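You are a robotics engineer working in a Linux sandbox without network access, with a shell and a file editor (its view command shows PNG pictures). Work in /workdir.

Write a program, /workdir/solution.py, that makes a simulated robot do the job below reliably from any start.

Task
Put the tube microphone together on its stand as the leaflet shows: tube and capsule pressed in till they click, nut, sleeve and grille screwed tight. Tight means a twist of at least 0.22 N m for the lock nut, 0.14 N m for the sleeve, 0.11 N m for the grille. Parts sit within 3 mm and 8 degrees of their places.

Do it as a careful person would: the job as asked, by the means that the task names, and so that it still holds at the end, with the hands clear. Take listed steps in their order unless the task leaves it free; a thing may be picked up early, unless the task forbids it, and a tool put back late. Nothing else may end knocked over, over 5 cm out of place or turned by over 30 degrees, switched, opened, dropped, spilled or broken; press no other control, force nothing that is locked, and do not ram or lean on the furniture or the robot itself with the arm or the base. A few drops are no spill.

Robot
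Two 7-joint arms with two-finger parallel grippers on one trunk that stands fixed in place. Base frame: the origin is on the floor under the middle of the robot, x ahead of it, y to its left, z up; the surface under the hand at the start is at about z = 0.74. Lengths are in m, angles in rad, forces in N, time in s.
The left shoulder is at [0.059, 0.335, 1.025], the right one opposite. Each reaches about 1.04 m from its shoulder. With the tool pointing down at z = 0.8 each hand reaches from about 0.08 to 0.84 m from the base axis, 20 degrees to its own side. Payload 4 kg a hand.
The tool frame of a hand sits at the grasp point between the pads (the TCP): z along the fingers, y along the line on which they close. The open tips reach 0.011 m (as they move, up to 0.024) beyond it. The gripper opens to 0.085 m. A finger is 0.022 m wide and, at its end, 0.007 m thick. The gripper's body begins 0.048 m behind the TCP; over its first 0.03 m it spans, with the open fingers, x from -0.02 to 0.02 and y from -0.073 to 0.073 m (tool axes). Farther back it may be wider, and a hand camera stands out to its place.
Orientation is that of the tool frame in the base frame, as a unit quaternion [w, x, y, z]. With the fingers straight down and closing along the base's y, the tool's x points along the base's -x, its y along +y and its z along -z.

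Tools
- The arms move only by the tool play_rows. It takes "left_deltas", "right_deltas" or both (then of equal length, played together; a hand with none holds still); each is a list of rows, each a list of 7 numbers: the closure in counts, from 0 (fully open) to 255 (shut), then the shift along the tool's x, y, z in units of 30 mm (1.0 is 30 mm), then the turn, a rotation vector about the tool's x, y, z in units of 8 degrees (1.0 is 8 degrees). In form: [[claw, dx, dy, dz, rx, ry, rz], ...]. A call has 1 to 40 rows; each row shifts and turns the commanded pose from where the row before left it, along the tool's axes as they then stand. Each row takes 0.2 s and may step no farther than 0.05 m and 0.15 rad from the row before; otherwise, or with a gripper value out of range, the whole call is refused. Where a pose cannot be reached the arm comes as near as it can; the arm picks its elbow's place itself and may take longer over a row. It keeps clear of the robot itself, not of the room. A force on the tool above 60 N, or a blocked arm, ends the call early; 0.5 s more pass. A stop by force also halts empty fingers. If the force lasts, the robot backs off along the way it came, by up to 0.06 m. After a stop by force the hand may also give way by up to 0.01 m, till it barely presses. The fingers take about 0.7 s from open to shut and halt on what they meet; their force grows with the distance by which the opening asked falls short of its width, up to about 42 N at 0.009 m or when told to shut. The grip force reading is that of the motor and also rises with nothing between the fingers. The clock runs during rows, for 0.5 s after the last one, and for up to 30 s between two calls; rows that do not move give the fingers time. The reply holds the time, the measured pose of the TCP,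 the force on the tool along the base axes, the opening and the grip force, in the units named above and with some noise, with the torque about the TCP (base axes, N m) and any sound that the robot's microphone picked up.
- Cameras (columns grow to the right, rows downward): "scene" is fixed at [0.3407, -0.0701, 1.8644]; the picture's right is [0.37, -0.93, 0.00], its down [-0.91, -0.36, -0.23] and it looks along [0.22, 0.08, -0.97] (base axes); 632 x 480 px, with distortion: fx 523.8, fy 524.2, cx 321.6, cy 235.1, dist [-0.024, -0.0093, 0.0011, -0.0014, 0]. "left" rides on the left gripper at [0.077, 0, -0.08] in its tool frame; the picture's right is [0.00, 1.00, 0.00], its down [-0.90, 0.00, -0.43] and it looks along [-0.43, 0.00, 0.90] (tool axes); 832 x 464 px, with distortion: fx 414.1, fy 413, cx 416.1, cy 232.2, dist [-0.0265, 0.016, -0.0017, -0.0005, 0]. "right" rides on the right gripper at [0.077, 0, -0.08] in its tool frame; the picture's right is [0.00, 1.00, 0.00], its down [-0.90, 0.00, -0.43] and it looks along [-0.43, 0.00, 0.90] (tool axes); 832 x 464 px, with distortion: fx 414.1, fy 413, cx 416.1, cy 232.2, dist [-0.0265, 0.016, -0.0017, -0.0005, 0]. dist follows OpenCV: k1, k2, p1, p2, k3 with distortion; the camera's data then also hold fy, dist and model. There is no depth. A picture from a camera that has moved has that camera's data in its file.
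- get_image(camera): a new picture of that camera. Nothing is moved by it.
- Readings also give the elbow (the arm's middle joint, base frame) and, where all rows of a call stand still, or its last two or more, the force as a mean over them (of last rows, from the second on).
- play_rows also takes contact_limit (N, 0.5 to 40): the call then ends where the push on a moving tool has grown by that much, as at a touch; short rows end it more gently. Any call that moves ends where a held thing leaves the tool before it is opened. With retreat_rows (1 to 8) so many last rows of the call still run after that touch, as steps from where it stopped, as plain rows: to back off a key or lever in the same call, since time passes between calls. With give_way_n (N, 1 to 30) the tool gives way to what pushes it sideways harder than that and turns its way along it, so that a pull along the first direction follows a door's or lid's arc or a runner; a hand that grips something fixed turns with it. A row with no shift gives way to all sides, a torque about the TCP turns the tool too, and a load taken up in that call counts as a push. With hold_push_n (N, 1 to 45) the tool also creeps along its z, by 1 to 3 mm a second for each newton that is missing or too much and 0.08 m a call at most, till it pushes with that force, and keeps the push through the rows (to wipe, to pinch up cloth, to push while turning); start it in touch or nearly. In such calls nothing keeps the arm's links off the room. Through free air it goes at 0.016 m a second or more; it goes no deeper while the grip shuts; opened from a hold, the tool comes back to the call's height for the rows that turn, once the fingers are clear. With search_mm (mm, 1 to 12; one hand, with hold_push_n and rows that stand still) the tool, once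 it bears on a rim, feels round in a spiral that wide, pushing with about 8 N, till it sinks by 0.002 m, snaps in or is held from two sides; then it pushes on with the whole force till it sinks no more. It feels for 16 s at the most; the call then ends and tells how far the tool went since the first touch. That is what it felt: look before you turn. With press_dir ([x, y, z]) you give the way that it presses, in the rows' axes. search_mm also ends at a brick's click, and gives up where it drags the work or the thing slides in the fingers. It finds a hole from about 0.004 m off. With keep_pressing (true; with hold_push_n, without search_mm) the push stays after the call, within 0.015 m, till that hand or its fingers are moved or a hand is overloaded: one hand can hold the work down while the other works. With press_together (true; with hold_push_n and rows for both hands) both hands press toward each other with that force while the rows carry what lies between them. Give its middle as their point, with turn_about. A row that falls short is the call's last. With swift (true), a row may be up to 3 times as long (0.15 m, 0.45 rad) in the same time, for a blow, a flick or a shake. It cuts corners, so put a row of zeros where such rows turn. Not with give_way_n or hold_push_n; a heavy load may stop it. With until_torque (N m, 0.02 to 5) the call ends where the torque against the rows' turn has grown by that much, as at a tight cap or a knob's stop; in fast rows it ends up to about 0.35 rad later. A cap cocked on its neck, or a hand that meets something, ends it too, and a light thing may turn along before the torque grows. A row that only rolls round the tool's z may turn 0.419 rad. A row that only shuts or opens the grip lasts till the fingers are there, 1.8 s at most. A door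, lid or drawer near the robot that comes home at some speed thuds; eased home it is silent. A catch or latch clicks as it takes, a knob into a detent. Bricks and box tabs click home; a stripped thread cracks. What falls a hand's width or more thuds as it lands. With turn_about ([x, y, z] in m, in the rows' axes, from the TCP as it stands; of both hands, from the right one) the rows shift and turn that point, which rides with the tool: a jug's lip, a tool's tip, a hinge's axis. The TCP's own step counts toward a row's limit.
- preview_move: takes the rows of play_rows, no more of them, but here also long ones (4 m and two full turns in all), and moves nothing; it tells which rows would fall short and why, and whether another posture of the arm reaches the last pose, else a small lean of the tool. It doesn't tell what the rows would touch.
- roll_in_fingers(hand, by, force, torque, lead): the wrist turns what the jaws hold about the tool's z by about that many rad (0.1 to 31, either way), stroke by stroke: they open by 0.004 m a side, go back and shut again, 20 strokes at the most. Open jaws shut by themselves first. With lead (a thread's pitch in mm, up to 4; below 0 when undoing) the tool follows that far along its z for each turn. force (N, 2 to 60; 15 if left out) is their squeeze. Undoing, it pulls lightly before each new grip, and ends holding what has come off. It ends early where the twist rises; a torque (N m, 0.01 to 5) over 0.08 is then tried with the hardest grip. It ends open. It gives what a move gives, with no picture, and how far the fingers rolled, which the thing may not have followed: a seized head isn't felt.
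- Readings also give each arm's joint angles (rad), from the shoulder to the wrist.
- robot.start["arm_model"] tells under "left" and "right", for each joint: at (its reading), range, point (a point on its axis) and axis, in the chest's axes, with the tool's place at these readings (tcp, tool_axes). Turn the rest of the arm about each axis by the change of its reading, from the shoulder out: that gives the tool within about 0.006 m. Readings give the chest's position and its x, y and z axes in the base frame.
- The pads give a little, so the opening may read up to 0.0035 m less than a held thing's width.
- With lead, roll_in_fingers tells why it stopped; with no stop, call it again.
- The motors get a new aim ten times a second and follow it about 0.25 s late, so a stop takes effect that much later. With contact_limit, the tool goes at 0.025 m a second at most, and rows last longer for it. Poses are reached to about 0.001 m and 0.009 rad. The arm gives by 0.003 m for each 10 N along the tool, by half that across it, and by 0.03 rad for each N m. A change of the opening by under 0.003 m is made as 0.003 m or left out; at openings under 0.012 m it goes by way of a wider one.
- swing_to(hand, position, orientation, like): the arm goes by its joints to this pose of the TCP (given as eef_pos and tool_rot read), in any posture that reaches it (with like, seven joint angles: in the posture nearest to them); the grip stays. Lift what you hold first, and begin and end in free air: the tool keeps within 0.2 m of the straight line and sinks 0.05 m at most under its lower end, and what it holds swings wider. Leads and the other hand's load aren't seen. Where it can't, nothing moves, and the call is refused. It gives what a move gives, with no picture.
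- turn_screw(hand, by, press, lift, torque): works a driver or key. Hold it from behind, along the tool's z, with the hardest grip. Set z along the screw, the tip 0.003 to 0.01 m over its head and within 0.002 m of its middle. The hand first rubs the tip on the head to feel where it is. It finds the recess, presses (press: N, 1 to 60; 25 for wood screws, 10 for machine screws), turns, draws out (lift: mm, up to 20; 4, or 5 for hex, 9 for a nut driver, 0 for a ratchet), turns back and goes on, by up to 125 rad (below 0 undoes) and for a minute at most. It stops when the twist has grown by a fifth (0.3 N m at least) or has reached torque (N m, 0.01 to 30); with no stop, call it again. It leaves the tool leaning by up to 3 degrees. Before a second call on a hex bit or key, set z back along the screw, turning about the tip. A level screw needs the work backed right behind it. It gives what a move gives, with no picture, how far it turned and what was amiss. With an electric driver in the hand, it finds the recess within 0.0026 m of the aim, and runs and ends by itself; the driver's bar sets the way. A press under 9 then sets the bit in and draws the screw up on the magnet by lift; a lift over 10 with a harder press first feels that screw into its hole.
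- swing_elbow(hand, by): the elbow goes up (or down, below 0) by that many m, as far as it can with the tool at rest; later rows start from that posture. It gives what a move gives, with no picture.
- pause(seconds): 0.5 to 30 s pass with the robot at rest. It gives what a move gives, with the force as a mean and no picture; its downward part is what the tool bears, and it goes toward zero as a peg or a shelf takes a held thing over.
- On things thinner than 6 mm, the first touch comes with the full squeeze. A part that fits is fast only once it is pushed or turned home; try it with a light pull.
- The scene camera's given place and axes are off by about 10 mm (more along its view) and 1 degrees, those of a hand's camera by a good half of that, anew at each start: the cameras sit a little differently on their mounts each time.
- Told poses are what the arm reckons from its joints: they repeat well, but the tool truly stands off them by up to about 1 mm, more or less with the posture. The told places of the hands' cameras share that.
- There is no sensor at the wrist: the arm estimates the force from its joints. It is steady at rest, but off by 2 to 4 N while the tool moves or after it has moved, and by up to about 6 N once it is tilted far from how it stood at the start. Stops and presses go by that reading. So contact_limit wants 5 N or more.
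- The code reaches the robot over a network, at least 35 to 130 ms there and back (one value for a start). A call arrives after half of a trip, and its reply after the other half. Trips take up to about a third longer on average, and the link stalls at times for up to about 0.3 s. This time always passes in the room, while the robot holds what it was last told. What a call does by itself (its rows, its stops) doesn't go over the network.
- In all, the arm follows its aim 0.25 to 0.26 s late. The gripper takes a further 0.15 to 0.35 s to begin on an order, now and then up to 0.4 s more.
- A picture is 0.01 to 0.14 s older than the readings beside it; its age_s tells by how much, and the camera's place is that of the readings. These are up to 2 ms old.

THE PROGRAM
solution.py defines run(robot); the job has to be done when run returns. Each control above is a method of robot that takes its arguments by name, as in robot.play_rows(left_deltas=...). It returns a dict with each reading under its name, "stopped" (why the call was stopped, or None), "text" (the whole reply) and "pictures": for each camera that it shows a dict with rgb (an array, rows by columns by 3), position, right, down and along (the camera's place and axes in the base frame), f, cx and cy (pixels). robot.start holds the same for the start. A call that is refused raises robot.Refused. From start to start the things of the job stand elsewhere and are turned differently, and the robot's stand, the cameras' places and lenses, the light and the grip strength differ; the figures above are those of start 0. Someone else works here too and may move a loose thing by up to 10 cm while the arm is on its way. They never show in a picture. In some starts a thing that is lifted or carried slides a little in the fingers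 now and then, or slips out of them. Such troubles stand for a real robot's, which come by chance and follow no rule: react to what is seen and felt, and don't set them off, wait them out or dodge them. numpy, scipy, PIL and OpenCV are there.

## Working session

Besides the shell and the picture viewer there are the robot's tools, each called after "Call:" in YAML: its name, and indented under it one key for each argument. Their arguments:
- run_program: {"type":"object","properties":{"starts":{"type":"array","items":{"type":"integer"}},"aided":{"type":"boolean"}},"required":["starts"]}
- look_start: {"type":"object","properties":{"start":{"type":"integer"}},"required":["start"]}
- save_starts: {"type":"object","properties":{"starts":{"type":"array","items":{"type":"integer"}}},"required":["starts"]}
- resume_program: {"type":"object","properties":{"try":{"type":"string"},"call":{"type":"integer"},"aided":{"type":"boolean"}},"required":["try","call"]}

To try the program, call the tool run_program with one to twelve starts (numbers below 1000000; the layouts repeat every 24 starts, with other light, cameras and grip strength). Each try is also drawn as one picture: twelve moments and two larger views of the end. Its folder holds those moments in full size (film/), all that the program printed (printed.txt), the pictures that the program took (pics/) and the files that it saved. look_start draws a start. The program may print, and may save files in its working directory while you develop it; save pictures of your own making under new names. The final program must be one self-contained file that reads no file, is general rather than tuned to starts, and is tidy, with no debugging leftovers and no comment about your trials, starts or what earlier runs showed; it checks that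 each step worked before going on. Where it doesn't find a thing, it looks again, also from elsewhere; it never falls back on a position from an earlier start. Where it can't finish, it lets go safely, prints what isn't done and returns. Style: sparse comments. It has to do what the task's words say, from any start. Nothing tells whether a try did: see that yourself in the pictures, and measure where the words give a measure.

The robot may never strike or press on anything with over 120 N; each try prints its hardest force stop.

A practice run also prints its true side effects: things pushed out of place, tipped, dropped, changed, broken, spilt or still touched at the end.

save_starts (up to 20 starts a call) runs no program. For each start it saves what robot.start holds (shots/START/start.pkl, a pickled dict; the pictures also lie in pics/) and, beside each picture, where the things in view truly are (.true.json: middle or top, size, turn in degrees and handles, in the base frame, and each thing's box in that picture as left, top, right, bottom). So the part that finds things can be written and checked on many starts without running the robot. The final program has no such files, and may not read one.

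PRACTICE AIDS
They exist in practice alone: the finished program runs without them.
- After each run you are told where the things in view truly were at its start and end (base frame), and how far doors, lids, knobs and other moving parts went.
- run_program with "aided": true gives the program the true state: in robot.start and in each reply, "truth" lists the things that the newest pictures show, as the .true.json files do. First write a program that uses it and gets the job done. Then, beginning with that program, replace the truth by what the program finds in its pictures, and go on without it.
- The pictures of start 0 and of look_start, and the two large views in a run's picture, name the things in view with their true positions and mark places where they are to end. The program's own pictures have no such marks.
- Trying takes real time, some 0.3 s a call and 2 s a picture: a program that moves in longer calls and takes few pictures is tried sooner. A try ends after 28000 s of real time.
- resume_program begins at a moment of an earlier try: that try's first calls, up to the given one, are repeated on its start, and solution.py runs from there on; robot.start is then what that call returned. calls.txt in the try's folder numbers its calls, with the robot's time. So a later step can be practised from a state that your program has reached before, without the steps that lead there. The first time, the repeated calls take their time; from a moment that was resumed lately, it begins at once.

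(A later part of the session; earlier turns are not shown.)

```bash
cd /workdir && cat src/30_vision.py src/35_find.py
```

```text
# ---------------------------------------------------------------- seeing

def lookup(image, uv):
    uv = np.asarray(uv, np.float32)
    flat = uv.reshape(-1, 2)
    padded = np.zeros(((len(flat) // 1000 + 1) * 1000, 2), np.float32)
    padded[:len(flat)] = flat
    values = cv2.remap(image, padded.reshape(-1, 1000, 2), None, cv2.INTER_LINEAR)
    return values.reshape(len(padded), -1)[:len(flat)].reshape(uv.shape[:-1] + image.shape[2:])


def blur(image, sigma):
    return cv2.GaussianBlur(image, (0, 0), sigma)


def gradients(image):
    gx, gy = (cv2.Sobel(image, cv2.CV_32F, k, 1 - k, scale=1 / 8) for k in (1, 0))
    return (gx * gx).mean(2), (gy * gy).mean(2), (gx * gy).mean(2)


def doubled(normal):
    return np.c_[normal[:, 0] ** 2 - normal[:, 1] ** 2, 2 * normal[:, 0] * normal[:, 1]]


def ramp(value, low, high):
    return np.clip((value - low) / (high - low), 0, 1)


def paints(rgb, table):
    """How much each pixel looks like each of the colours, going by its ratio to the table's."""
    ratio = np.log((rgb + 4) / (table + 4))
    light, red, yellow = ratio.mean(2), ratio[..., 0] - ratio[..., 1], ratio[..., 1] - ratio[..., 2]
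    plain = ramp(np.abs(red), 0.2, 0.12) * ramp(yellow, 0.3, 0.15)
    cool, glare = ramp(red + 2 * yellow, -0.06, -0.13), ramp(light, 0.3, 0.45)
    maps = {
        BLACK: plain * ramp(light, -0.45, -0.7),
        GREY: plain * np.maximum(ramp(light, -0.35, -0.6), cool) * ramp(light, -1.7, -1.3),
        BRASS: np.maximum(ramp(yellow, 0.25, 0.45) * ramp(red, 0.45, 0.3), glare * 0.7),
        TEAL: ramp(red, -0.15, -0.28),
        RED: ramp(red, 0.3, 0.45),
        WOOD: ramp(np.abs(red - 0.21), 0.12, 0.07) * ramp(np.abs(yellow - 0.22), 0.16, 0.1) * ramp(light, -1, -0.7),
        PALE: np.maximum(plain * cool * ramp(light, -0.9, -0.6), glare),
        BARE: ramp(np.hypot(red, yellow), 0.08, 0.04) * ramp(light, -0.9, -0.6) * (1 - glare),
    }
    return [(255 * maps[colour]).astype(np.uint8) for colour in sorted(maps)]


class View:
    """A picture with its camera's pose and maps of its sharp edges and its colours."""

    def __init__(self, picture, mount=np.eye(4), blockers=Solids()):
        axes = np.array([picture["right"], picture["down"], picture["along"]]).T
        self.told = frame(picture["position"], turn(turn_of(axes)))
        self.mount, self.blockers = mount, blockers
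        self.focal = np.array([picture["f"], picture.get("fy", picture["f"])])
        self.centre = np.array([picture["cx"], picture["cy"]])
        self.lens = np.array(picture.get("dist", np.zeros(5)), float)
        self.rgb = blur(picture["rgb"].astype(np.float32), 0.7)
        self.size = np.array(self.rgb.shape[1::-1])
        xx, yy, xy = gradients(self.rgb)
        broad = gradients(blur(self.rgb, 2.5))
        self.noise = max(float(np.median(np.sqrt(xx + yy))), 0.3)
        sharp = np.maximum(np.sqrt(xx + yy) - np.sqrt(broad[0] + broad[1]), 0)
        self.edgy = sharp ** 2 / (sharp ** 2 + (2 * self.noise + 0.6) ** 2)
        # Edge directions as doubled angles, so that light-dark and dark-light count alike.
        self.field = np.dstack([xx - yy, 2 * xy]) * (self.edgy / (xx + yy + 1e-6))[..., None]
        self.blurred, self.paints = {0: self.field}, None

    @property
    def pose(self):
        return self.told @ self.mount

    def soft_field(self, sigma):
        if sigma not in self.blurred:
            self.blurred[sigma] = blur(self.field, sigma) * np.hypot(1, sigma / 1.2).astype(np.float32)
        return self.blurred[sigma]

    def table_colour(self):
        points = table_points(0.02, TABLE)
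        return np.median(lookup(self.rgb, self.pixels(points[self.visible(points, Solids(), Solids())])), 0)

    def looks_like(self, colour, points):
        self.paints = self.paints or paints(self.rgb, self.table)
        return lookup(self.paints[colour], self.pixels(points)) / np.float32(255)

    def pixels(self, points):
        q = apply(inv(self.pose), points)
        a, b = (q[..., k] / np.maximum(q[..., 2], 1e-3) for k in (0, 1))
        k1, k2, p1, p2 = self.lens[:4]
        rr = np.minimum(a * a + b * b, 2)
        gain = 1 + k1 * rr + k2 * rr * rr
        return np.stack([a * gain + 2 * p1 * a * b + p2 * (rr + 2 * a * a),
                         b * gain + p1 * (rr + 2 * b * b) + 2 * p2 * a * b], -1) * self.focal + self.centre

    def inside(self, uv, border=4):
        return ((uv > border) & (uv < self.size - border)).all(-1)

    def visible(self, points, own, others, margin=-0.2 * MM):
        eye = self.pose[:3, 3]
        keep = np.flatnonzero(self.inside(self.pixels(points)))
        for solids, grow in ((own, -0.4 * MM), (self.blockers, 1.0 * MM), (others, margin)):
            keep = keep[~solids.hide(points[keep], eye, grow)]
        return keep

    def outline(self, shape, pose, others=Solids()):
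        """Visible edge points of a shape: place, pixel, normal in the picture and pixels moved per metre."""
        eye = apply(inv(pose), self.pose[:3, 3])
        sight = unit(shape.edges[:, :3] - eye)
        across = np.cross(shape.edges[:, 3:], sight)
        grazed = np.abs((unit(shape.skin[:, :3] - eye) * shape.skin[:, 3:]).sum(1)) < 0.055
        rows = np.vstack([np.c_[shape.edges[:, :3], unit(across)][norm(across) > 0.15], shape.skin[grazed]])
        points = apply(pose, rows[:, :3])
        keep = self.visible(points, shape.solids.at(pose), others)
        points, normal = points[keep], rows[keep, 3:] @ pose[:3, :3].T
        uv = self.pixels(points)
        slope = np.stack([self.pixels(points + 1e-5 * axis) - uv for axis in (X, Y, Z)], 1) / 1e-5
        run = np.einsum("ni,nik->nk", np.cross(normal, points - self.pose[:3, 3]), slope)
        return points, uv, unit(run[:, ::-1] * [1, -1]), slope

    def nearest_edges(self, uv, normal, reach):
        """Signed distance in pixels to the likeliest edge along each normal, and how much it counts."""
        steps = np.arange(-np.ceil(reach * 2) - 3, np.ceil(reach * 2) + 4) / 2
        line = uv[:, None] + steps[:, None] * normal[:, None]
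        side = normal[:, None, ::-1] * [1, -1]
        profile = sum(lookup(self.rgb, line + k * side) for k in (-1, 0, 1)) / 3
        rise = np.sqrt(((profile[:, 2:] - profile[:, :-2]) ** 2).mean(2))
        before, here, after = rise[:, :-2], rise[:, 1:-1], rise[:, 2:]
        where = steps[2:-2] + 0.25 * (before - after) / np.minimum(before - 2 * here + after, -1e-6)
        agree = np.maximum((lookup(self.field, line[:, 2:-2]) * doubled(normal)[:, None]).sum(2), 0) ** 2
        agree *= (here >= before) & (here > after)
        best = (agree * np.sqrt(here) * np.exp(-(steps[2:-2] / reach) ** 2)).argmax(1)
        rows = np.arange(len(uv))
        return np.clip(where[rows, best], -reach - 1, reach + 1), agree[rows, best]


def edge_terms(view, shape, pose, others, reach):
    """Edge misfits of a shape in a view, their weights, the points, and how a point's shift changes its misfit."""
    points, uv, normal, slope = view.outline(shape, pose, others)
    misfit, weight = view.nearest_edges(uv, normal, reach)
    weight = weight / (1 + (misfit / (0.6 * reach)) ** 2) ** 2
    return misfit, weight, points, np.einsum("nik,nk->ni", slope, normal)


def levers(points, pull, about):
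    """Change of each misfit for a shift along, and a turn about, the axes of a frame."""
    return np.c_[pull @ about[:3, :3], np.cross(points - about[:3, 3], pull) @ about[:3, :3]]


def refine(shape, pose, views, spread, about=None, others=Solids(), reaches=(3, 2, 2, 1.5, 1.5)):
    """Fits a pose to the edges. spread tells how far it may be off along and about the axes of a frame."""
    about = frame(pose[:3, 3]) if about is None else about
    spread = np.asarray(spread, float)
    first, step, support = inv(about) @ pose, np.zeros(6), 0.0
    for reach in reaches:
        terms = [edge_terms(view, shape, pose, others, reach) for view in views]
        misfit, weight, points, pull = (np.concatenate(column) for column in zip(*terms))
        lever = levers(points, pull, about @ frame(step[:3] * spread[:3])) * spread
        step += np.linalg.solve((lever.T * weight) @ lever + np.eye(6), (lever.T * weight) @ misfit - step)
        pose = about @ nudge(step * spread) @ first
        support = weight.sum() / (len(weight) + 10)
    return pose, support


def grid(reach, step, axes=(X, Y)):
    line = np.arange(-round(reach / step), round(reach / step) + 1) * step
    return np.array(list(itertools.product(line, repeat=len(axes)))) @ np.array(axes)


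def sample(count, most):
    """At most so many evenly spread indices, and how many each stands for."""
    return np.linspace(0, count - 1, min(most, count)).astype(int), max(count / most, 1)


def edge_scores(view, shape, pose, shifts, others, sigma, most=160):
    """For each shift of the pose, how well the picture's edges agree with the shape's, summed; and their count."""
    points, _, normal, _ = view.outline(shape, pose, others)
    pick, share = sample(len(points), most)
    found = lookup(view.soft_field(sigma), view.pixels(points[pick] + shifts[:, None]))
    return np.einsum("snk,nk->s", found, doubled(normal[pick])) * share, len(points)


def seek(shape, poses, views, shifts, others=Solids(), sigma=1.5, most=160):
    """The best of the poses with the best of the shifts, and its score."""
    scores = []
    for pose in poses:
        sums, counts = zip(*(edge_scores(view, shape, pose, shifts, others, sigma, most) for view in views))
        scores.append(sum(sums) / (sum(counts) + 10))
    k, j = np.unravel_index(np.argmax(scores), (len(poses), len(shifts)))
    return shifted(poses[k], shifts[j]), scores[k][j]


def turned_about(pose, point, angles):
    return [frame(point) @ spin(Z, angle) @ frame(-point) @ pose for angle in angles]


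def calibrate(views, base):
    """How a hand's camera truly sits, from its views of the open fingers and of the stand base."""
    shape, fingers = SHAPES["base"], pads(OPEN)
    bare = [copy.copy(view) for view in views]
    for view in bare:
        view.blockers = Solids()
    shifts = grid(16 * MM, 1.6 * MM, (X, Y, Z))
    scores = sum(edge_scores(view, fingers, view.tool, -shifts @ view.pose[:3, :3].T, Solids(), 3)[0] for view in bare)
    mount = views[0].mount @ frame(shifts[scores.argmax()])
    spread = np.r_[0.02, 0.02, 0.001, 2e-4, 2e-4, 0.2, 0.008, 0.008, 0.008, 0.012, 0.012, 0.012]
    for k, reach in enumerate((8, 5, 0, 8, 6, 4, 3, 2, 2, 1.5, 1.5)):
        for view in views + bare:
            view.mount = mount
        if not reach:
            base = seek(shape, [base], views, grid(0.036, 0.002), sigma=4)[0]
            middle = apply(base, X * DISC * MM)
            base = seek(shape, turned_about(base, middle, np.arange(120) * 3 * DEG), views, grid(0.002, 0.002),
                        sigma=3, most=600)[0]
            continue
        normal = np.eye(12)
        right = np.r_[0, 0, TABLE - base[2, 3], np.cross(base[:3, 2], Z)[:2], 0, -mount[:3, 3], -turn_of(mount[:3, :3])]
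        right, support = right / spread, []
        for view, thing, pose in [(v, fingers, v.tool) for v in bare] + [(v, shape, base) for v in views if k > 1]:
            misfit, weight, points, pull = edge_terms(view, thing, pose, Solids(), reach)
            support.append(weight.sum() / (len(weight) + 10))
            weight = weight if thing is shape else weight / len(views)
            lever = np.c_[levers(points, pull, frame(base[:3, 3])) * (thing is shape), -levers(points, pull, view.pose)]
            lever *= spread
            normal, right = normal + (lever.T * weight) @ lever, right + (lever.T * weight) @ misfit
        step = np.linalg.solve(normal, right) * spread
        base, mount = frame(base[:3, 3] + step[:3], turn(step[3:6]) @ base[:3, :3]), mount @ nudge(step[6:])
    return mount, base, min(support[len(views):])



# ---------------------------------------------------------------- finding things on the table

def table_points(step, height):
    x, y = np.meshgrid(np.arange(0.27, 1.0, step), np.arange(-0.47, 0.68, step), indexing="ij")
    return np.stack([x, y, np.full_like(x, height)], -1).reshape(-1, 3)


def blobs(colours, radius, height, views, screens, count=4):
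    """The places on the table where the views agree best on a patch of the colours."""
    step = float(np.clip(radius / 3, 0.004, 0.012))
    points = table_points(step, TABLE + height)
    found = [np.max([view.looks_like(colour, points) for colour in colours], 0) for view in views]
    live = np.flatnonzero(np.max(found, 0) > 0.3)
    total, seen = np.zeros(len(points)), np.full(len(points), 0.3)
    for view, values in zip(views, found):
        eye = view.pose[:3, 3]
        behind = eye + (points[live] - eye) * (eye[2] - TABLE) / (eye[2] - TABLE - height)
        keep = live[view.visible(behind, Solids(), screens, 5 * MM)]
        total[keep] += values[keep]
        seen[keep] += 1
    evidence = blur(((total / seen) ** 2).reshape(len(np.unique(points[:, 0])), -1), 0.6 * radius / step).ravel()
    places = []
    while len(places) < count and evidence.max() > 0.02:
        places.append(points[evidence.argmax()])
        evidence[norm(points - places[-1]) < 1.5 * radius + 0.01] = 0
    return places


def colour_scores(view, shape, pose, shifts, others, most=120):
    """For each shift of the pose, how many of the shape's visible spots have their colour; and their count."""
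    spots = shape.spots[dot(unit(apply(inv(pose), view.pose[:3, 3]) - shape.spots[:, :3]), shape.spots[:, 3:6]) > 0.25]
    pick, share = sample(len(spots), most)
    spots = spots[pick]
    points = apply(pose, spots[:, :3])
    keep = view.visible(points, shape.solids.at(pose), others)
    total = np.zeros(len(shifts))
    for colour in np.unique(spots[keep, 6]):
        total += view.looks_like(int(colour), points[keep][spots[keep, 6] == colour] + shifts[:, None]).sum(1)
    return total * share, len(keep) * share


def colour_match(shape, pose, views, others, shifts=np.zeros((1, 3))):
    sums, counts = zip(*(colour_scores(view, shape, pose, shifts, others) for view in views))
    return (sum(sums) + 1) / (sum(counts) + 4)


def extent(shape):
    """The middle of a shape and how far it reaches from there."""
    points = np.vstack([shape.edges, shape.skin])[:, :3]
    middle = (points.min(0) + points.max(0)) / 2
    return middle, norm(points - middle).max()


def yaws(pose, point, reach, step):
    return turned_about(pose, point, grid(reach, step, [[1.0]])[:, 0]) if reach else [pose]


def settle(shape, pose, views, others, swing, reach=5 * MM, tilt=1e-4, rise=5e-4):
    """Fits a thing that rests near a pose. Gives the pose and how well edges and colours agree with it."""
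    middle, size = extent(shape)
    poses = yaws(pose, apply(pose, middle), swing, min(4 * MM / size, 7 * DEG))
    pose = seek(shape, poses, views, grid(reach, max(reach / 5, MM)), others, sigma=max(reach / (3 * MM), 1.5))[0]
    spread = (0.004, 0.004, rise, tilt, tilt, 0.08 if swing else 1e-4)
    pose, support = refine(shape, pose, views, spread, frame(apply(pose, middle)), others)
    return pose, support, colour_match(shape, pose, views, others)[0]


def hunt(shape, rests, views, others, colours, patch):
    """Looks all over the table for a thing in one of its rest poses; rests pairs each with whether its turn counts."""
    middle, size = extent(shape)
    height = np.mean([apply(rest, shape.spots[:, :3])[:, 2] for rest, _ in rests])
    found = [(None, 0, 0)]
    for place in blobs(colours, patch, min(height, 0.03), views, others):
        near = [view for view in views if view.inside(view.pixels(place), -40)]
        for rest, turns in rests:
            centred = shifted(rest, np.r_[place[:2] - apply(rest, middle)[:2], TABLE])
            tried = []
            for pose in turned_about(centred, place, ROUND if turns else [0]):
                for reach in (0.6 * size, 0.15 * size):
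                    shifts = grid(reach, reach / 4)
                    match = colour_match(shape, pose, near, others, shifts)
                    pose = shifted(pose, shifts[(match - 0.2 * norm(shifts)).argmax()])
                tried.append((match.max(), pose))
            best = max(match for match, _ in tried)
            if best < max(0.3, 0.7 * max(row[2] for row in found)):
                continue
            step, scored = 0.02 * size + 0.5 * MM, []
            for match, pose in tried:
                if match > 0.8 * best:
                    poses = yaws(pose, apply(pose, middle), 5 * DEG if turns and size > 0.05 else 0, 5 * DEG)
                    pose, score = seek(shape, poses, near, grid((12 if size > 0.2 else 6) * step, step), others, 1.5 + 10 * size)
                    scored.append((score * match, pose))
            scored.sort(key=lambda row: -row[0])
            found += [settle(shape, pose, near, others, 7 * DEG * turns) for _, pose in scored[:3]]
    return max(found, key=lambda row: row[1] * row[2])
```

```bash
cd /workdir && cat src/40_arm.py
```

```text
# ---------------------------------------------------------------- arms

OPEN = 0.085
CAMERA = frame((0.077, 0, -0.08), turn(Y * -25.5 * DEG) @ turn(Z * 90 * DEG))
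DOWN = turn(Y * np.pi)
ROOM = (Solids.one(frame((0, 0, 0.6)), (0.14, 0.38, 0.34))            # the trunk
        + Solids.one(frame((1.4, 0, 1)), (0.32, 2, 1))                 # the wall
        + Solids.one(frame((0.7, -1.1, 0.45)), (0.6, 0.5, 0.5)))       # the shelf beside the table


def rotations(axis, angle):
    k = np.cross(np.eye(3), axis)
    angle = np.asarray(angle)[..., None, None]
    return np.eye(3) + np.sin(angle) * k + (1 - np.cos(angle)) * (k @ k)


def times(matrix, vector):
    return (matrix @ np.asarray(vector)[..., None])[..., 0]


def dot(a, b):
    return (a * b).sum(-1)


def wrapped(angle):
    return (angle + np.pi) % (2 * np.pi) - np.pi


def angle_about(axis, a, b):
    return np.arctan2(dot(np.cross(a, b), axis), dot(a, b) - dot(a, axis) * dot(b, axis))


def angle_giving(m, axis, u, value, sign):
    """The turn of u about the axis after which its dot product with m has the value."""
    fixed = dot(m, axis) * dot(u, axis)
    a, b = dot(m, u) - fixed, dot(m, np.cross(axis, u))
    ratio = (value - fixed) / np.hypot(a, b)
    return wrapped(np.arctan2(b, a) + sign * np.arccos(np.where(np.abs(ratio) <= 1, ratio, np.nan)))


class Chain:
    """Kinematics of one arm."""
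    SWIVELS = np.repeat(np.linspace(-2.1, 2.1, 15), 2)
    FLIPS = np.tile([1, -1], 15)

    def __init__(self, start, side):
        model = start["arm_model"][side]
        moved = frame(start["chest position"], turn(turn_of(np.array(start["chest axes"]).T)))
        self.points, self.axes, self.limits = np.zeros((7, 3)), np.zeros((7, 3)), np.array(model["range"])
        for j, (point, axis, angle) in enumerate(zip(model["point"], unit(model["axis"]), model["at"])):
            self.points[j], self.axes[j] = apply(moved, point), moved[:3, :3] @ axis
            moved = moved @ frame(point) @ spin(axis, -angle) @ frame(-np.array(point))
        self.tool = moved @ frame(model["tcp"], turn(turn_of(np.array(model["tool_axes"]).T)))
        self.shoulder = self.points[0] + self.axes[0] * dot(self.points[1] - self.points[0], self.axes[0])
        self.wrist = apply(inv(self.tool), self.points[5])

    def forward(self, q):
        """Tool poses and joint places for postures."""
        axes, shift, joints = np.eye(3), np.zeros(q.shape[:-1] + (3,)), []
        for j in range(7):
            joints.append(times(axes, self.points[j]) + shift)
            axes = axes @ rotations(self.axes[j], q[..., j])
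            shift = joints[-1] - times(axes, self.points[j])
        tool = np.zeros(q.shape[:-1] + (4, 4))
        tool[..., :3, :3], tool[..., :3, 3] = axes @ self.tool[:3, :3], times(axes, self.tool[:3, 3]) + shift
        tool[..., 3, 3] = 1
        return tool, np.stack(joints, -2)

    def inverse(self, tools):
        """For each tool pose one posture for each elbow swivel and wrist flip; nan where there is none."""
        p, a = self.points, self.axes
        aim = (times(tools[..., :3, :3], self.wrist) + tools[..., :3, 3] - self.shoulder)[..., None, :]
        swivel = rotations(a[2], self.SWIVELS)
        fore, upper = p[5] - p[3], p[3] - p[2] - times(swivel.swapaxes(1, 2), self.shoulder - p[2])
        q4 = angle_giving(upper, a[3], fore, (dot(aim, aim) - dot(fore, fore) - dot(upper, upper)) / 2, 1)
        elbow = swivel @ rotations(a[3], q4)
        reach = times(elbow, fore) + times(swivel, upper)
        q2 = angle_giving(Z, a[1], reach, aim[..., 2], np.sign(a[1, 1]))
        q1 = angle_about(a[0], times(rotations(a[1], q2), reach), aim)
        arm = rotations(a[0], q1) @ rotations(a[1], q2) @ elbow
        rest = arm.swapaxes(-1, -2) @ (tools[..., None, :3, :3] @ self.tool[:3, :3].T)
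        last = times(rest, a[6])
        q6 = angle_giving(a[4], a[5], a[6], dot(last, a[4]), self.FLIPS)
        q5 = angle_about(a[4], times(rotations(a[5], q6), a[6]), last)
        roll = (rotations(a[4], q5) @ rotations(a[5], q6)).swapaxes(-1, -2) @ rest
        q7 = angle_about(a[6], a[5], times(roll, a[5]))
        return np.stack(np.broadcast_arrays(q1, q2, self.SWIVELS, q4, q5, q6, q7), -1)

    def bent(self, q, places):
        """Postures near the given ones that bring the TCP to the places."""
        for _ in range(6):
            tools = self.forward(q[:, None] + np.vstack([np.zeros(7), 1e-4 * np.eye(7)]))[0][..., :3, 3]
            slope = (tools[:, 1:] - tools[:, :1]) / 1e-4
            pull = np.linalg.solve(slope.swapaxes(1, 2) @ slope + 1e-3 * np.eye(3), (places - tools[:, 0])[..., None])
            q = np.clip(q + np.clip((slope @ pull)[..., 0], -0.4, 0.4), *(self.limits + [0.15, -0.15]).T)
        return q

    def strain(self, q):
        """How awkward postures are: near a limit, stretched out or with the wrist in line."""
        room = np.minimum(q - self.limits[:, 0], self.limits[:, 1] - q)
        cost = (np.maximum(0.5 - room, 0) ** 2).sum(-1) * 8 + 0.15 * q[..., 2] ** 2
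        cost += 3 * np.maximum(0.8 - q[..., 3], 0) + 2 * np.maximum(0.3 - np.abs(q[..., 5]), 0)
        return np.where(room.min(-1) > 0.13, cost, np.inf)


def gripper_balls(width):
    """Balls (x, y, z, radius) that cover the gripper with its camera; the first 24 are the pads."""
    half, tip = width / MM / 2, fingertip(width) / MM
    balls = [(x, side * (half + 3.5), tip - z, 3.5) for side in (1, -1) for x in (-7.5, 0, 7.5) for z in (3.5, 11, 20, 32)]
    for side in (1, -1):
        balls += [(0, side * (half + 8), tip - z, 8.5) for z in (22, 32)]
        balls += [(x, side * (half + 13), tip - 47, 12) for x in (-5, 5)]
        balls += [(0, side * (half + 22), tip - 58, 16), (0, side * (half / 2 + 32), -68, 22), (0, side * 26, -68, 23)]
        balls += [(62, side * 22, -160, 40)]
    balls += [(0, 0, -70, 24), (0, 0, -104, 44), (0, 0, -135, 46), (85, 0, -92, 32), (70, 0, -125, 32)]
    balls += [(0, 0, z, 54) for z in (-175, -220, -265, -310)]
    return np.array(balls) * MM


def spread_over(tools, balls):
    return np.einsum("...ij,nj->...ni", tools[..., :3, :3], balls[:, :3]) + tools[..., None, :3, 3]


def link(a, b, radius):
    along = unit(b - a)
    across = unit(np.cross(along, np.eye(3)[np.abs(along).argmin()]))
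    pose = frame((a + b) / 2, np.array([across, np.cross(along, across), along]).T)
    return Solids.one(pose, (radius, radius, norm(b - a) / 2 + radius * 0.8), True)


def between(a, b, step):
    return np.linspace(a, b, int(np.abs(b - a).max() / step) + 2)


class Hand:
    """One arm with its gripper and camera. Poses are in the frame in which its pictures are told."""

    def __init__(self, robot, side):
        self.robot, self.side, self.reading = robot, side, robot.start
        self.chain = Chain(robot.start, side)
        self.mount, self.claw, self.sounds = np.eye(4), 0, ""
        self.offsets, self.load = [], np.zeros((0, 4))
        self.note_offset(robot.start["pictures"][side])
        self.other, self.aim, self.doubt = None, self.told(), 1

    def note_offset(self, picture):
        self.offsets.append(picture["position"] - apply(self.told(), CAMERA[:3, 3]))

    def read(self, name):
        return np.array(self.reading[f"{self.side}_{name}"])

    def told(self):
        return frame(self.read("eef_pos"), Rotation.from_quat(np.roll(self.read("tool_rot"), -1)).as_matrix())

    @property
    def pose(self):
        return shifted(self.told(), np.mean(self.offsets, 0))

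    @property
    def posture(self):
        return self.read("joint angles")

    @property
    def width(self):
        return float(np.clip(self.read("gripper_width"), 0, OPEN))

    def call(self, control, **arguments):
        self.reading = self.other.reading = getattr(self.robot, control)(**arguments)
        return self.reading

    def solids(self):
        joints, pose, half = self.chain.forward(self.posture)[1], self.pose, self.width / 2
        tip = fingertip(self.width)
        hand = Solids.one(frame((0, 0, -0.063)), (0.02, half / 2 + 0.052, 0.015))
        hand += Solids.one(frame((0.065, 0, -0.15)), (0.04, 0.05, 0.045))
        for side in (1, -1):
            hand += Solids.one(frame((0, side * (half + 0.0035), tip - 0.0188)), (0.011, 0.0035, 0.0188))
            hand += Solids.one(frame((0, side * (half + 0.008), tip - 0.027)), (0.008, 0.007, 0.014))
            hand += Solids.one(frame((0, side * (half + 0.018), tip - 0.052)), (0.016, 0.019, 0.014))
        arm = link(joints[1], joints[3], 0.06) + link(joints[3], joints[5], 0.05)
        return hand.at(pose) + arm + link(joints[5], apply(pose, (0, 0, -0.115)), 0.046)

    def camera_solid(self):
        return Solids.one(self.pose @ frame((0.085, 0, -0.092)), (0.025, 0.025, 0.025))

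    # ------------------------------------------------------------ planning

    def arm_gap(self, joints, solids):
        """Least distance of upper arm and forearm from the solids and the table."""
        shares = np.linspace(0, 1, 6)[:, None]
        elbow = joints[..., None, 3, :]
        points = np.concatenate([elbow + (joints[..., None, 1, :] - elbow) * shares[:4],
                                 elbow + (joints[..., None, 5, :] - elbow) * shares], -2)
        return np.minimum(solids.distance(points), points[..., 2] - TABLE - 0.01).min(-1) - 0.06

    def gap(self, q, solids):
        """Least distance of arm, gripper and load from the solids and from what may lie on the table."""
        tools, joints = self.chain.forward(q)
        balls = np.vstack([gripper_balls(self.width)[::-1][:30], gripper_balls(self.width)[:24:4], self.load])
        points = spread_over(tools, balls)
        hand = np.minimum(solids.distance(points), points[..., 2] - TABLE - 0.005) - balls[:, 3]
        return np.minimum(hand.min(-1), self.arm_gap(joints, solids))

    def rate(self, paths, solids):
        """Cost of each straight path of tool poses, and the best posture in which to start it."""
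        q = self.chain.inverse(paths)
        cost = self.chain.strain(q).max(1)
        jump = np.nan_to_num(np.abs(np.diff(q, axis=1)).max((1, 3), initial=0), nan=9)
        cost += np.where(jump < 1.0, jump, np.inf) + 0.06 * np.nan_to_num(np.abs(q[:, 0] - self.posture)).sum(-1)
        order = np.argsort(cost, axis=1)[:, :5]
        cost = np.take_along_axis(cost, order, 1)
        q = np.take_along_axis(q, order[:, None, :, None], 2).swapaxes(1, 2)
        live = np.isfinite(cost)
        gap = self.arm_gap(self.chain.forward(q[live][:, [0, -1]])[1], solids).min(1)
        cost[live] += np.where(gap > 0.015, 25 * np.maximum(0.06 - gap, 0), np.inf)
        best = cost.argmin(1)
        return cost[np.arange(len(cost)), best], q[np.arange(len(cost)), best, 0]

    def route(self, goal, solids):
        """Postures from here to the goal between which the joints can go straight."""
        ends = np.array([self.posture, goal])
        near_ends = self.gap(ends, solids) - 0.003

        def free(a, b):
            q = between(a, b, 0.04)
            away = np.abs(q[:, None] - ends).max(2)
            return (self.gap(q, solids) > np.minimum((near_ends + 0.04 * away).min(1), 0.025)).all()

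        def shortened(path):
            short, at = [], 0
            while at < len(path) - 1:
                at = next(j for j in range(len(path) - 1, at, -1) if j == at + 1 or free(path[at], path[j]))
                short.append(path[at])
            return short

        if free(*ends):
            return [goal]
        shares = np.array([0.06, 0.28, 0.5, 0.72, 0.94])[:, None]
        a, b = self.chain.forward(ends)[0][:, :3, 3]
        for lift, back in sorted(itertools.product((0, 0.025, 0.05, 0.08, 0.12, 0.18), (0, 0.06, 0.12)), key=sum):
            places = a + (b - a) * shares + Z * lift - X * back * np.sin(np.pi * shares)
            path = [ends[0], *self.chain.bent(ends[0] + (ends[1] - ends[0]) * shares, places), goal]
            if all(map(free, path, path[1:])):
                return shortened(path)
        chance = np.random.default_rng(0)
        trees = [[[ends[0]]], [[ends[1]]]]
        for k in range(1500):
            own, far = trees[k % 2], trees[1 - k % 2]
            wish = ends[0] + (ends[1] - ends[0]) * chance.uniform(-0.1, 1.1, 7) + chance.normal(0, 0.3 + k / 1500, 7)
            wish = np.clip(wish - np.eye(7)[1] * chance.uniform(0, 0.4), *(self.chain.limits + [0.2, -0.2]).T)
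            branch = min(own, key=lambda path: norm(path[-1] - wish))
            wish = branch[-1] + (wish - branch[-1]) * min(1, chance.uniform(0.3, 2) / norm(wish - branch[-1]))
            if not free(branch[-1], wish):
                continue
            own.append(branch + [wish])
            meeting = min(far, key=lambda path: norm(path[-1] - wish))
            if free(wish, meeting[-1]):
                return shortened((own[-1] + meeting[::-1])[::-1 if k % 2 else 1])
        raise Trouble(f"no free way for the {self.side} arm")

    # ------------------------------------------------------------ moving

    def swing(self, tools, postures):
        """To the last of the poses by the joints; where that is refused, halfway and on, or through all of them."""
        pose, half = tools[-1], len(tools) // 2
        place = pose[:3, 3] - np.mean(self.offsets, 0)
        try:
            reply = self.call("swing_to", hand=self.side, position=place.tolist(), like=postures[-1].tolist(),
                              orientation=np.roll(Rotation.from_matrix(pose[:3, :3]).as_quat(), 1).tolist())
        except self.robot.Refused:
            if half < 4:
                return self.move(pose)
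            self.swing(tools[:half + 1], postures[:half + 1])
            return self.swing(tools[half:], postures[half:])
        self.aim, self.doubt = frame(place, pose[:3, :3]), 0
        if reply["stopped"]:
            self.lose_aim()
            raise Trouble(f"the {self.side} arm was stopped: {reply['stopped']}")

    def travel(self, pose, posture, solids):
        """Goes by the joints, in legs that each keep the tool near a straight line."""
        corners = [self.posture] + self.route(posture, solids)
        for a, b in zip(corners, corners[1:]):
            q = between(a, b, 0.05)
            tools = self.chain.forward(q)[0]
            if b is corners[-1]:
                tools[-1] = pose
            at = 0
            while at < len(q) - 1:
                to = next(j for j in range(len(q) - 1, at, -1) if self.near_line(tools[at:j + 1, :3, 3]))
                self.swing(tools[at:to + 1], q[at:to + 1])
                at = to

    @staticmethod
    def near_line(points):
        stray = norm(points - np.linspace(points[0], points[-1], len(points))).max()
        return stray < 0.15 and points[:, 2].min() > points[[0, -1], 2].min() - 0.03

    def lose_aim(self):
        self.aim, self.doubt = self.told(), 0.5

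    def play(self, steps, **options):
        """Plays steps (shift and turn, in the tool's axes) and keeps track of the pose that is commanded."""
        rows = [[float(self.claw), *map(float, step[:3] / 0.03), *map(float, step[3:] / (8 * DEG))] for step in steps]
        reply = self.call("play_rows", **{f"{self.side}_deltas": rows}, **options)
        for step in steps:
            self.aim = self.aim @ nudge(step)
        astray = apart(self.aim, self.told())[0] > 3 * MM
        if reply["stopped"] or "search_mm" in options or astray and self.doubt > 0.4:
            self.lose_aim()
        elif np.any(steps) and not astray:
            self.aim = part_way(self.aim, self.told(), self.doubt)
            self.doubt /= 1 + self.doubt
        return reply

    def steps_to(self, goal, step):
        here = shifted(self.aim, np.mean(self.offsets, 0))
        way, twist = goal[:3, 3] - here[:3, 3], turn_of(here[:3, :3].T @ goal[:3, :3])
        count = int(np.clip(np.ceil(max(norm(way) / step, norm(twist) / 0.1)), 1, 38))
        return [np.r_[way @ here[:3, :3] @ turn(twist * k / count), twist] / count for k in range(count)]

    def slide(self, goal, step=0.02, **options):
        """Straight to a pose; tells why it was stopped, if it was."""
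        return self.play(self.steps_to(goal, step), **options)["stopped"]

    def move(self, goal, step=0.02, within=3 * MM):
        """Straight to a pose through free air."""
        stopped, aim = self.slide(goal, step, contact_limit=10), goal
        for _ in range(4):
            if stopped or apart(self.pose, goal)[0] < within:
                break
            aim = shifted(aim, 0.4 * np.clip(goal[:3, 3] - self.pose[:3, 3], -2 * MM, 2 * MM))
            stopped = self.slide(aim, contact_limit=10)
        off, askew = apart(self.pose, goal)
        if stopped or off > max(within, 3 * MM) or askew > 0.05:
            raise Trouble(f"the {self.side} hand did not get to its place: {stopped or 'out of reach'}")

    def grip(self, width):
        claw = int(round(255 * (1 - np.clip(width / OPEN, 0, 1))))
        if claw != self.claw:
            self.claw = claw
            self.play([np.zeros(6)])

    def picture(self):
        picture = self.robot.get_image(camera=self.side)["pictures"][self.side]
        self.note_offset(picture)
        view = View(picture, self.mount, self.solids() + self.other.solids() + self.other.camera_solid())
        view.tool = view.told @ inv(CAMERA)
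        return view
```

```bash
cd /workdir && cat src/50_plan.py
```

```text
# ---------------------------------------------------------------- the bench and what the hands can do on it

class Part:
    """How a part is gripped and where it belongs on the base (mm).

    lows: how high over its foot the pads may begin; bite: how far the tips pass its axis;
    sinks: how far it goes into or over the part below; proud: how high it may still stand once it is in.
    """

    def __init__(self, radius, length, lows, bite, x, seat, sinks, proud):
        self.radius, self.length, self.lows, self.bite = radius * MM, length * MM, np.array(lows) * MM, bite * MM
        self.seat, self.sinks, self.proud = frame((x * MM, 0, seat * MM)), sinks * MM, proud * MM
        self.middle = Z * self.length / 2
        self.lying = frame(Z * self.radius) @ spin(Y, -90 * DEG) @ frame(-self.middle)
        self.flipped = frame(Z * self.length) @ spin(X, np.pi)

    def tool(self, lean, low, bite):
        """The tool's pose in the part's frame; at no lean it points down the part's axis."""
        height = low + bite * abs(np.cos(lean)) + 11 * MM * abs(np.sin(lean))
        return frame(Z * height) @ spin(Y, lean) @ frame(axes=DOWN) @ frame(Z * (bite - fingertip(2 * self.radius)))


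PARTS = {
    "ring": Part(14, 10, [2], 8, 0, 26, 8, 4),
    "mount": Part(26.5, 25, [12.5], 8, 0, 36, 20, 3.5),
    "nut": Part(14, 18, [3], 9, POST, 48, 8, 10),
    "body": Part(23, 46, [24], 10, 0, 40, 21, 4),
    "tube": Part(10.5, 57, [22, 14, 28], 9, 0, 79.5, 7, 4),
    "sleeve": Part(23, 86, [38, 50, 22], 16, 0, 78, 57, 5.8),
    "capsule": Part(12, 29, [9.5], 9, 0, 158, 6, 3.7),
    "grille": Part(23, 58, [8, 17], 16, 0, 156, 31, 5.8),
    "filter": Part(6, 212, [80, 66], 12, SOCKET, 17, 22, 8),
}
KEYED = {"mount": (0,), "filter": (0, np.pi)}
STAND_OFF, RISE = 0.08, 0.04


class Bench:
    """Where the things are: loose ones in the room's frame, fitted ones on the base."""

    def __init__(self):
        self.poses, self.fitted, self.missing = {}, {}, set(SHAPES)

    def shape(self, name):
        if name != "base":
            return SHAPES[name]
        rig = Shape().join(SHAPES["base"], np.eye(4))
        for part, seat in self.fitted.items():
            rig.join(SHAPES[part], seat)
        return rig

    def pose(self, name):
        return self.poses["base"] @ self.fitted[name] if name in self.fitted else self.poses[name]

    def seat(self, name):
        return self.poses["base"] @ PARTS[name].seat

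    def names(self, without):
        return [name for name in [*self.poses, *self.fitted] if name not in without]

    def hulls(self, *without):
        return sum((SHAPES[name].hull.at(self.pose(name)) for name in self.names(without)), Solids())

    def screens(self, *without):
        without = {*without, *self.missing}
        without |= set(self.fitted) if "base" in without else set()
        return sum((SHAPES[name].solids.at(self.pose(name)) for name in self.names(without)), Solids())

    def free_spots(self, name, near):
        """A few roomy places on the table within easy reach."""
        points = table_points(0.03, TABLE)
        points = points[(np.abs(points[:, :2] - (0.5, 0.07)) < (0.15, 0.4)).all(1)]
        room = self.hulls(name).distance(points + 0.02 * Z) - PARTS[name].length / 2
        worth, spots = np.minimum(room, 0.08) - 0.06 * norm(points - near), []
        for _ in range(3):
            spots.append(points[worth.argmax()])
            worth[norm(points - spots[-1]) < 0.1] = -1
        return spots


def stands(pose):
    return abs(pose[2, 2]) > 0.95


def level(pose):
    """The same pose turned about its axis so that, if it lies, its x axis points up."""
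    if stands(pose):
        return pose
    side = unit(np.cross(pose[:3, 2], Z))
    return frame(pose[:3, 3], np.array([np.cross(side, pose[:3, 2]), side, pose[:3, 2]]).T)


def backed(tools, by):
    return tools @ frame(-Z * by)


def raised(tools, by):
    return frame(Z * by) @ tools


def spins(angles):
    return np.array([spin(Z, angle) for angle in angles])


def clearance(paths, width, solids, floor=TABLE):
    """For each path of tool poses, the least gap of the gripper to the solids; negative if it meets the floor."""
    balls = gripper_balls(width)
    points = spread_over(paths, balls)
    gap, live = np.full(len(paths), -1.0), (points[..., 2] - balls[:, 3]).min((1, 2)) > floor
    if live.any():
        margins = np.where(np.arange(len(balls)) < 24, 0, 2 * MM)
        gap[live] = (solids.distance(points[live]) - balls[:, 3] - margins).min((1, 2))
    return gap


def crowding(gap):
    return np.where(gap > 0.5 * MM, 3 * np.maximum(1 - gap / (10 * MM), 0) ** 2, np.inf)


class Grasp:
    """A way to hold a part: the tool's pose in its frame, the width between the pads and how it is liked."""

    def __init__(self, tool, width, cost, key):
        self.tool, self.width, self.cost, self.key = tool, width, cost, key


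class Move:
    """A tool pose with the opening and the posture in which to go for it."""

    def __init__(self, cost, tool, opening, posture):
        self.cost, self.tool, self.opening, self.posture = cost, tool, opening, posture


class Plan:
    def __init__(self, cost=np.inf, hand=None, grasp=None, pick=None, place=None):
        self.cost, self.hand, self.grasp, self.pick, self.place = cost, hand, grasp, pick, place


def cheapest(options):
    return min(options, key=lambda option: option.cost, default=Plan())


def side_grasps(name, pose):
    """Grasps on the round wall of a part as it rests."""
    part, grasps = PARTS[name], []
    flipped = stands(pose) and pose[2, 2] < 0
    if flipped:
        leans = (45, 60)
    elif stands(pose):
        leans = (75, 85, 60) if name == "filter" else (0, 10, 20, 35, 50, 70)
    else:
        leans = (45, 60, 30, 90, 120, 135) if name in ("ring", "nut", "body") else (75, 90, 60, 45, 105, 120, 135)
    for lean, k, shallow in itertools.product({*leans, *(-a for a in leans)}, range(len(part.lows)), (0, 1)):
        sin, cos = abs(np.sin(lean * DEG)), abs(np.cos(lean * DEG))
        bite = 5.5 * MM if shallow else part.bite
        if (flipped or not stands(pose)) and not (name == "filter" and shallow):
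            bite = min(bite, (part.radius - 2 * MM - 11 * MM * cos) / sin)
        if bite > 3 * MM and not (shallow and bite < 5 * MM):
            tool = part.tool(lean * DEG, part.lows[k], bite)
            cost = 0.8 * abs(abs(lean) - leans[0]) * DEG + 0.4 * k + 0.8 * shallow
            grasps.append(Grasp(part.flipped @ tool if flipped else tool, 2 * part.radius, cost, (lean, k)))
    return sorted(grasps, key=lambda grasp: grasp.cost)


def end_grasps(name, pose):
    """Grasps on both ends of a lying part, for one that lies too close beside something."""
    part = PARTS[name]
    if stands(pose) or part.length > OPEN - 0.015:
        return []
    depth = min(part.radius - 3 * MM, 9 * MM) - fingertip(part.length)
    return [Grasp(frame(part.middle) @ spin(Y, 90 * DEG) @ frame((0, aside * MM, 0), DOWN) @ spin(Z, side * 90 * DEG)
                  @ frame(Z * depth), part.length, 1.5 + abs(aside) / 8, ("ends", side))
            for aside, side in itertools.product((0, 3.5, -3.5, 7, -7), (1, -1))]


def rated(hand, paths, cost, solids):
    """Adds the arm's cost to that of the paths; also gives the postures to start them in."""
    postures, live = np.zeros((len(paths), 7)), np.isfinite(cost)
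    cost = cost.copy()
    if live.any():
        arm, postures[live] = hand.rate(paths[live], solids)
        cost[live] += arm
    return cost, postures


def rate_reaches(tools, local, name, width, others, gaps):
    """Rates tool poses as places to shut or open the fingers on a part, coming or going along the tool's z."""
    sweeps, own = (np.stack([backed(poses, by) for by in (0, 0.012, 0.03, 0.055, STAND_OFF)], 1) for poses in (tools, local))
    shut = crowding(clearance(np.stack([raised(tools, by) for by in (0, 0.025, 0.05)], 1), width, others) + 2 * MM)
    live = np.isfinite(shut)
    openings = np.minimum(width + np.array(gaps) * MM, OPEN)
    costs = np.full((len(gaps), len(tools)), np.inf)
    for k, opening in enumerate(openings if live.any() else ()):
        gap = np.minimum(clearance(sweeps[live], opening, others),
                         clearance(own[live], opening, SHAPES[name].hull, -np.inf) + 3 * MM)
        costs[k, live] = crowding(gap) + 0.5 * (1 - gaps[k] / max(gaps)) ** 2
    return np.maximum(costs.min(0), shut), openings[costs.argmin(0)]


def rate_picks(hand, bench, name, grasp, turns):
    """A Move for each turn about the part's axis from which it may be picked up."""
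    pose, others = level(bench.poses[name]), bench.hulls(name) + ROOM
    local = spins(turns) @ grasp.tool
    tools = pose @ local
    cost, openings = rate_reaches(tools, local, name, grasp.width, others, (24, 14, 8))
    cost += 0 if stands(pose) else 2.5 * np.abs(dot(tools[:, :3, 2], pose[:3, 1]))
    paths = np.stack([backed(tools, STAND_OFF), backed(tools, STAND_OFF / 2), tools, raised(tools, 0.05)], 1)
    cost, postures = rated(hand, paths, cost, others)
    return [Move(*row) for row in zip(cost, tools, openings, postures)]


def rate_places(hand, bench, name, grasp, targets, turns, rise):
    """A Move for each target and each turn about the part's axis with which it may be lowered there."""
    others = bench.hulls(name) + ROOM
    local = np.tile(spins(turns) @ grasp.tool, (len(targets), 1, 1))
    tools = np.repeat(targets, len(turns), 0) @ local
    cost, openings = rate_reaches(tools, local, name, grasp.width, others, (14, 8))
    paths = np.stack([raised(tools, rise), raised(tools, rise / 2), tools, backed(tools, 0.05)], 1)
    live = np.isfinite(cost)
    cost[live] += crowding(clearance(paths[live, :2], grasp.width, others) + 4 * MM)
    cost, postures = rated(hand, paths, cost, others)
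    return [Move(*row) for row in zip(cost, tools, openings, postures)]


ROUND = np.arange(24) * 15 * DEG


def plan_transfer(hands, bench, name, shunned):
    """The best way to bring a part from where it rests to its seat."""
    best, turns = Plan(), np.arange(144) * 2.5 * DEG if name == "filter" else ROUND
    for grasp, hand in itertools.product(side_grasps(name, bench.poses[name]), hands):
        cost = grasp.cost + 1.5 * shunned.count((hand.side, grasp.key))
        if cost + 0.7 > best.cost:
            continue
        picks = rate_picks(hand, bench, name, grasp, turns)
        if cost + cheapest(picks).cost >= best.cost:
            continue
        places = rate_places(hand, bench, name, grasp, [bench.seat(name)], turns, PARTS[name].sinks + RISE)
        if name in KEYED:
            pairs = [(pick, places[(k + round(angle / turns[1])) % len(turns)])
                     for k, pick in enumerate(picks) for angle in KEYED[name]]
        else:
            pairs = [(cheapest(picks), cheapest(places))]
        best = cheapest([best] + [Plan(cost + a.cost + b.cost, hand, grasp, a, b) for a, b in pairs])
    return best


def rate_lays(hand, bench, name, grasp, upright, near):
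    """The best Move that lays or stands a held part on a free spot of the table."""
    rest = np.eye(4) if upright else PARTS[name].lying
    targets = [frame(spot) @ turned @ rest for spot in bench.free_spots(name, near) for turned in spins(ROUND[::3])]
    return cheapest(rate_places(hand, bench, name, grasp, np.array(targets), (0, np.pi), 0.05))


def plan_shift(hands, bench, name, shunned):
    """The best way to take a part out of an awkward place and put it down where it is easy to grip."""
    pose, best = bench.poses[name], Plan()
    upright = stands(pose) and pose[2, 2] > 0
    grasps = [] if upright and name == "filter" else side_grasps(name, pose) + end_grasps(name, pose)
    plans = [Plan(0.3 * grasp.cost + 1.5 * shunned.count((hand.side, grasp.key)), hand, grasp,
                  cheapest(rate_picks(hand, bench, name, grasp, ROUND))) for grasp in grasps for hand in hands]
    for plan in sorted(plans, key=lambda plan: plan.cost + plan.pick.cost):
        if plan.cost + plan.pick.cost + 0.5 >= best.cost:
            break
        plan.place = rate_lays(plan.hand, bench, name, plan.grasp, upright, pose[:3, 3])
        plan.cost += plan.pick.cost + plan.place.cost
        best = cheapest([best, plan])
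    return best


def plan_strokes(hands, bench, name, low, bite):
    """How to turn a part on its seat clockwise: the plan's pick is where a stroke begins, its place how far it goes."""
    part, others, step = PARTS[name], bench.hulls(name) + ROOM, 10 * DEG
    best = Plan()
    for lean, hand in itertools.product((0, 8, -8, 16, -16, 25, -25, 35, -35, 50, -50), hands):
        if 0.8 + 0.03 * abs(lean) > best.cost:
            break
        local = spins(-np.arange(36) * step) @ part.tool(lean * DEG, low, bite)
        tools = bench.seat(name) @ local
        crowd, _ = rate_reaches(tools, local, name, 2 * part.radius, others, (12,))
        q = hand.chain.inverse(np.stack([tools, raised(tools, 0.01), backed(tools, 0.05)], 1))
        cost = hand.chain.strain(q).max(1) + crowd[:, None]
        q, live = q[:, 0], np.isfinite(cost)
        cost[live] += np.where(hand.arm_gap(hand.chain.forward(q[live])[1], others) > 0.03, 0, np.inf)
        smooth = np.nan_to_num(np.abs(np.roll(q, -1, 0) - q), nan=9).max(2) < 0.45
        worst = cost
        for count in range(1, 29 if lean == 0 else 15):
            worst = np.maximum(np.where(np.roll(smooth, 1 - count, 0), worst, np.inf), np.roll(cost, -count, 0))
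            k, branch = np.unravel_index(worst.argmin(), worst.shape)
            total = worst[k, branch] + 3 / (count * step) + 0.03 * abs(lean)
            if total < best.cost:
                start = Move(total, tools[k], 2 * part.radius + 0.012, q[k, branch])
                best = Plan(total, hand, Grasp(local[k], 2 * part.radius, 0, lean), start, count * step)
    return best


def rate_looks(hand, bench, point, distance, tilts, without):
    """Moves that point the hand's camera at a point."""
    tools = []
    for tilt, way in [(t * DEG, w) for t in tilts for w in (ROUND[::2] if t else [0])]:
        tipped = turn(np.array([np.cos(way), np.sin(way), 0]) * tilt)
        tools += [frame(point, tipped @ turn(Z * roll) @ DOWN) @ frame(-Z * distance) @ inv(CAMERA) for roll in ROUND[::2]]
    tools, solids = np.array(tools), bench.hulls() + ROOM
    cost = crowding(clearance(tools[:, None], OPEN, solids, TABLE + 0.055) / 3 - 5 * MM)
    screens = bench.screens(*without)
    around = point + 0.015 * np.array([X, Y, -X, -Y, Z])
    cost += [2 * screens.hide(around, (tool @ CAMERA)[:3, 3]).mean() if np.isfinite(c) else 0 for tool, c in zip(tools, cost)]
    cost, postures = rated(hand, tools[:, None], cost, solids)
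    return [Move(c, tool, OPEN, q) for c, tool, q in zip(cost, tools, postures) if np.isfinite(c)]
```

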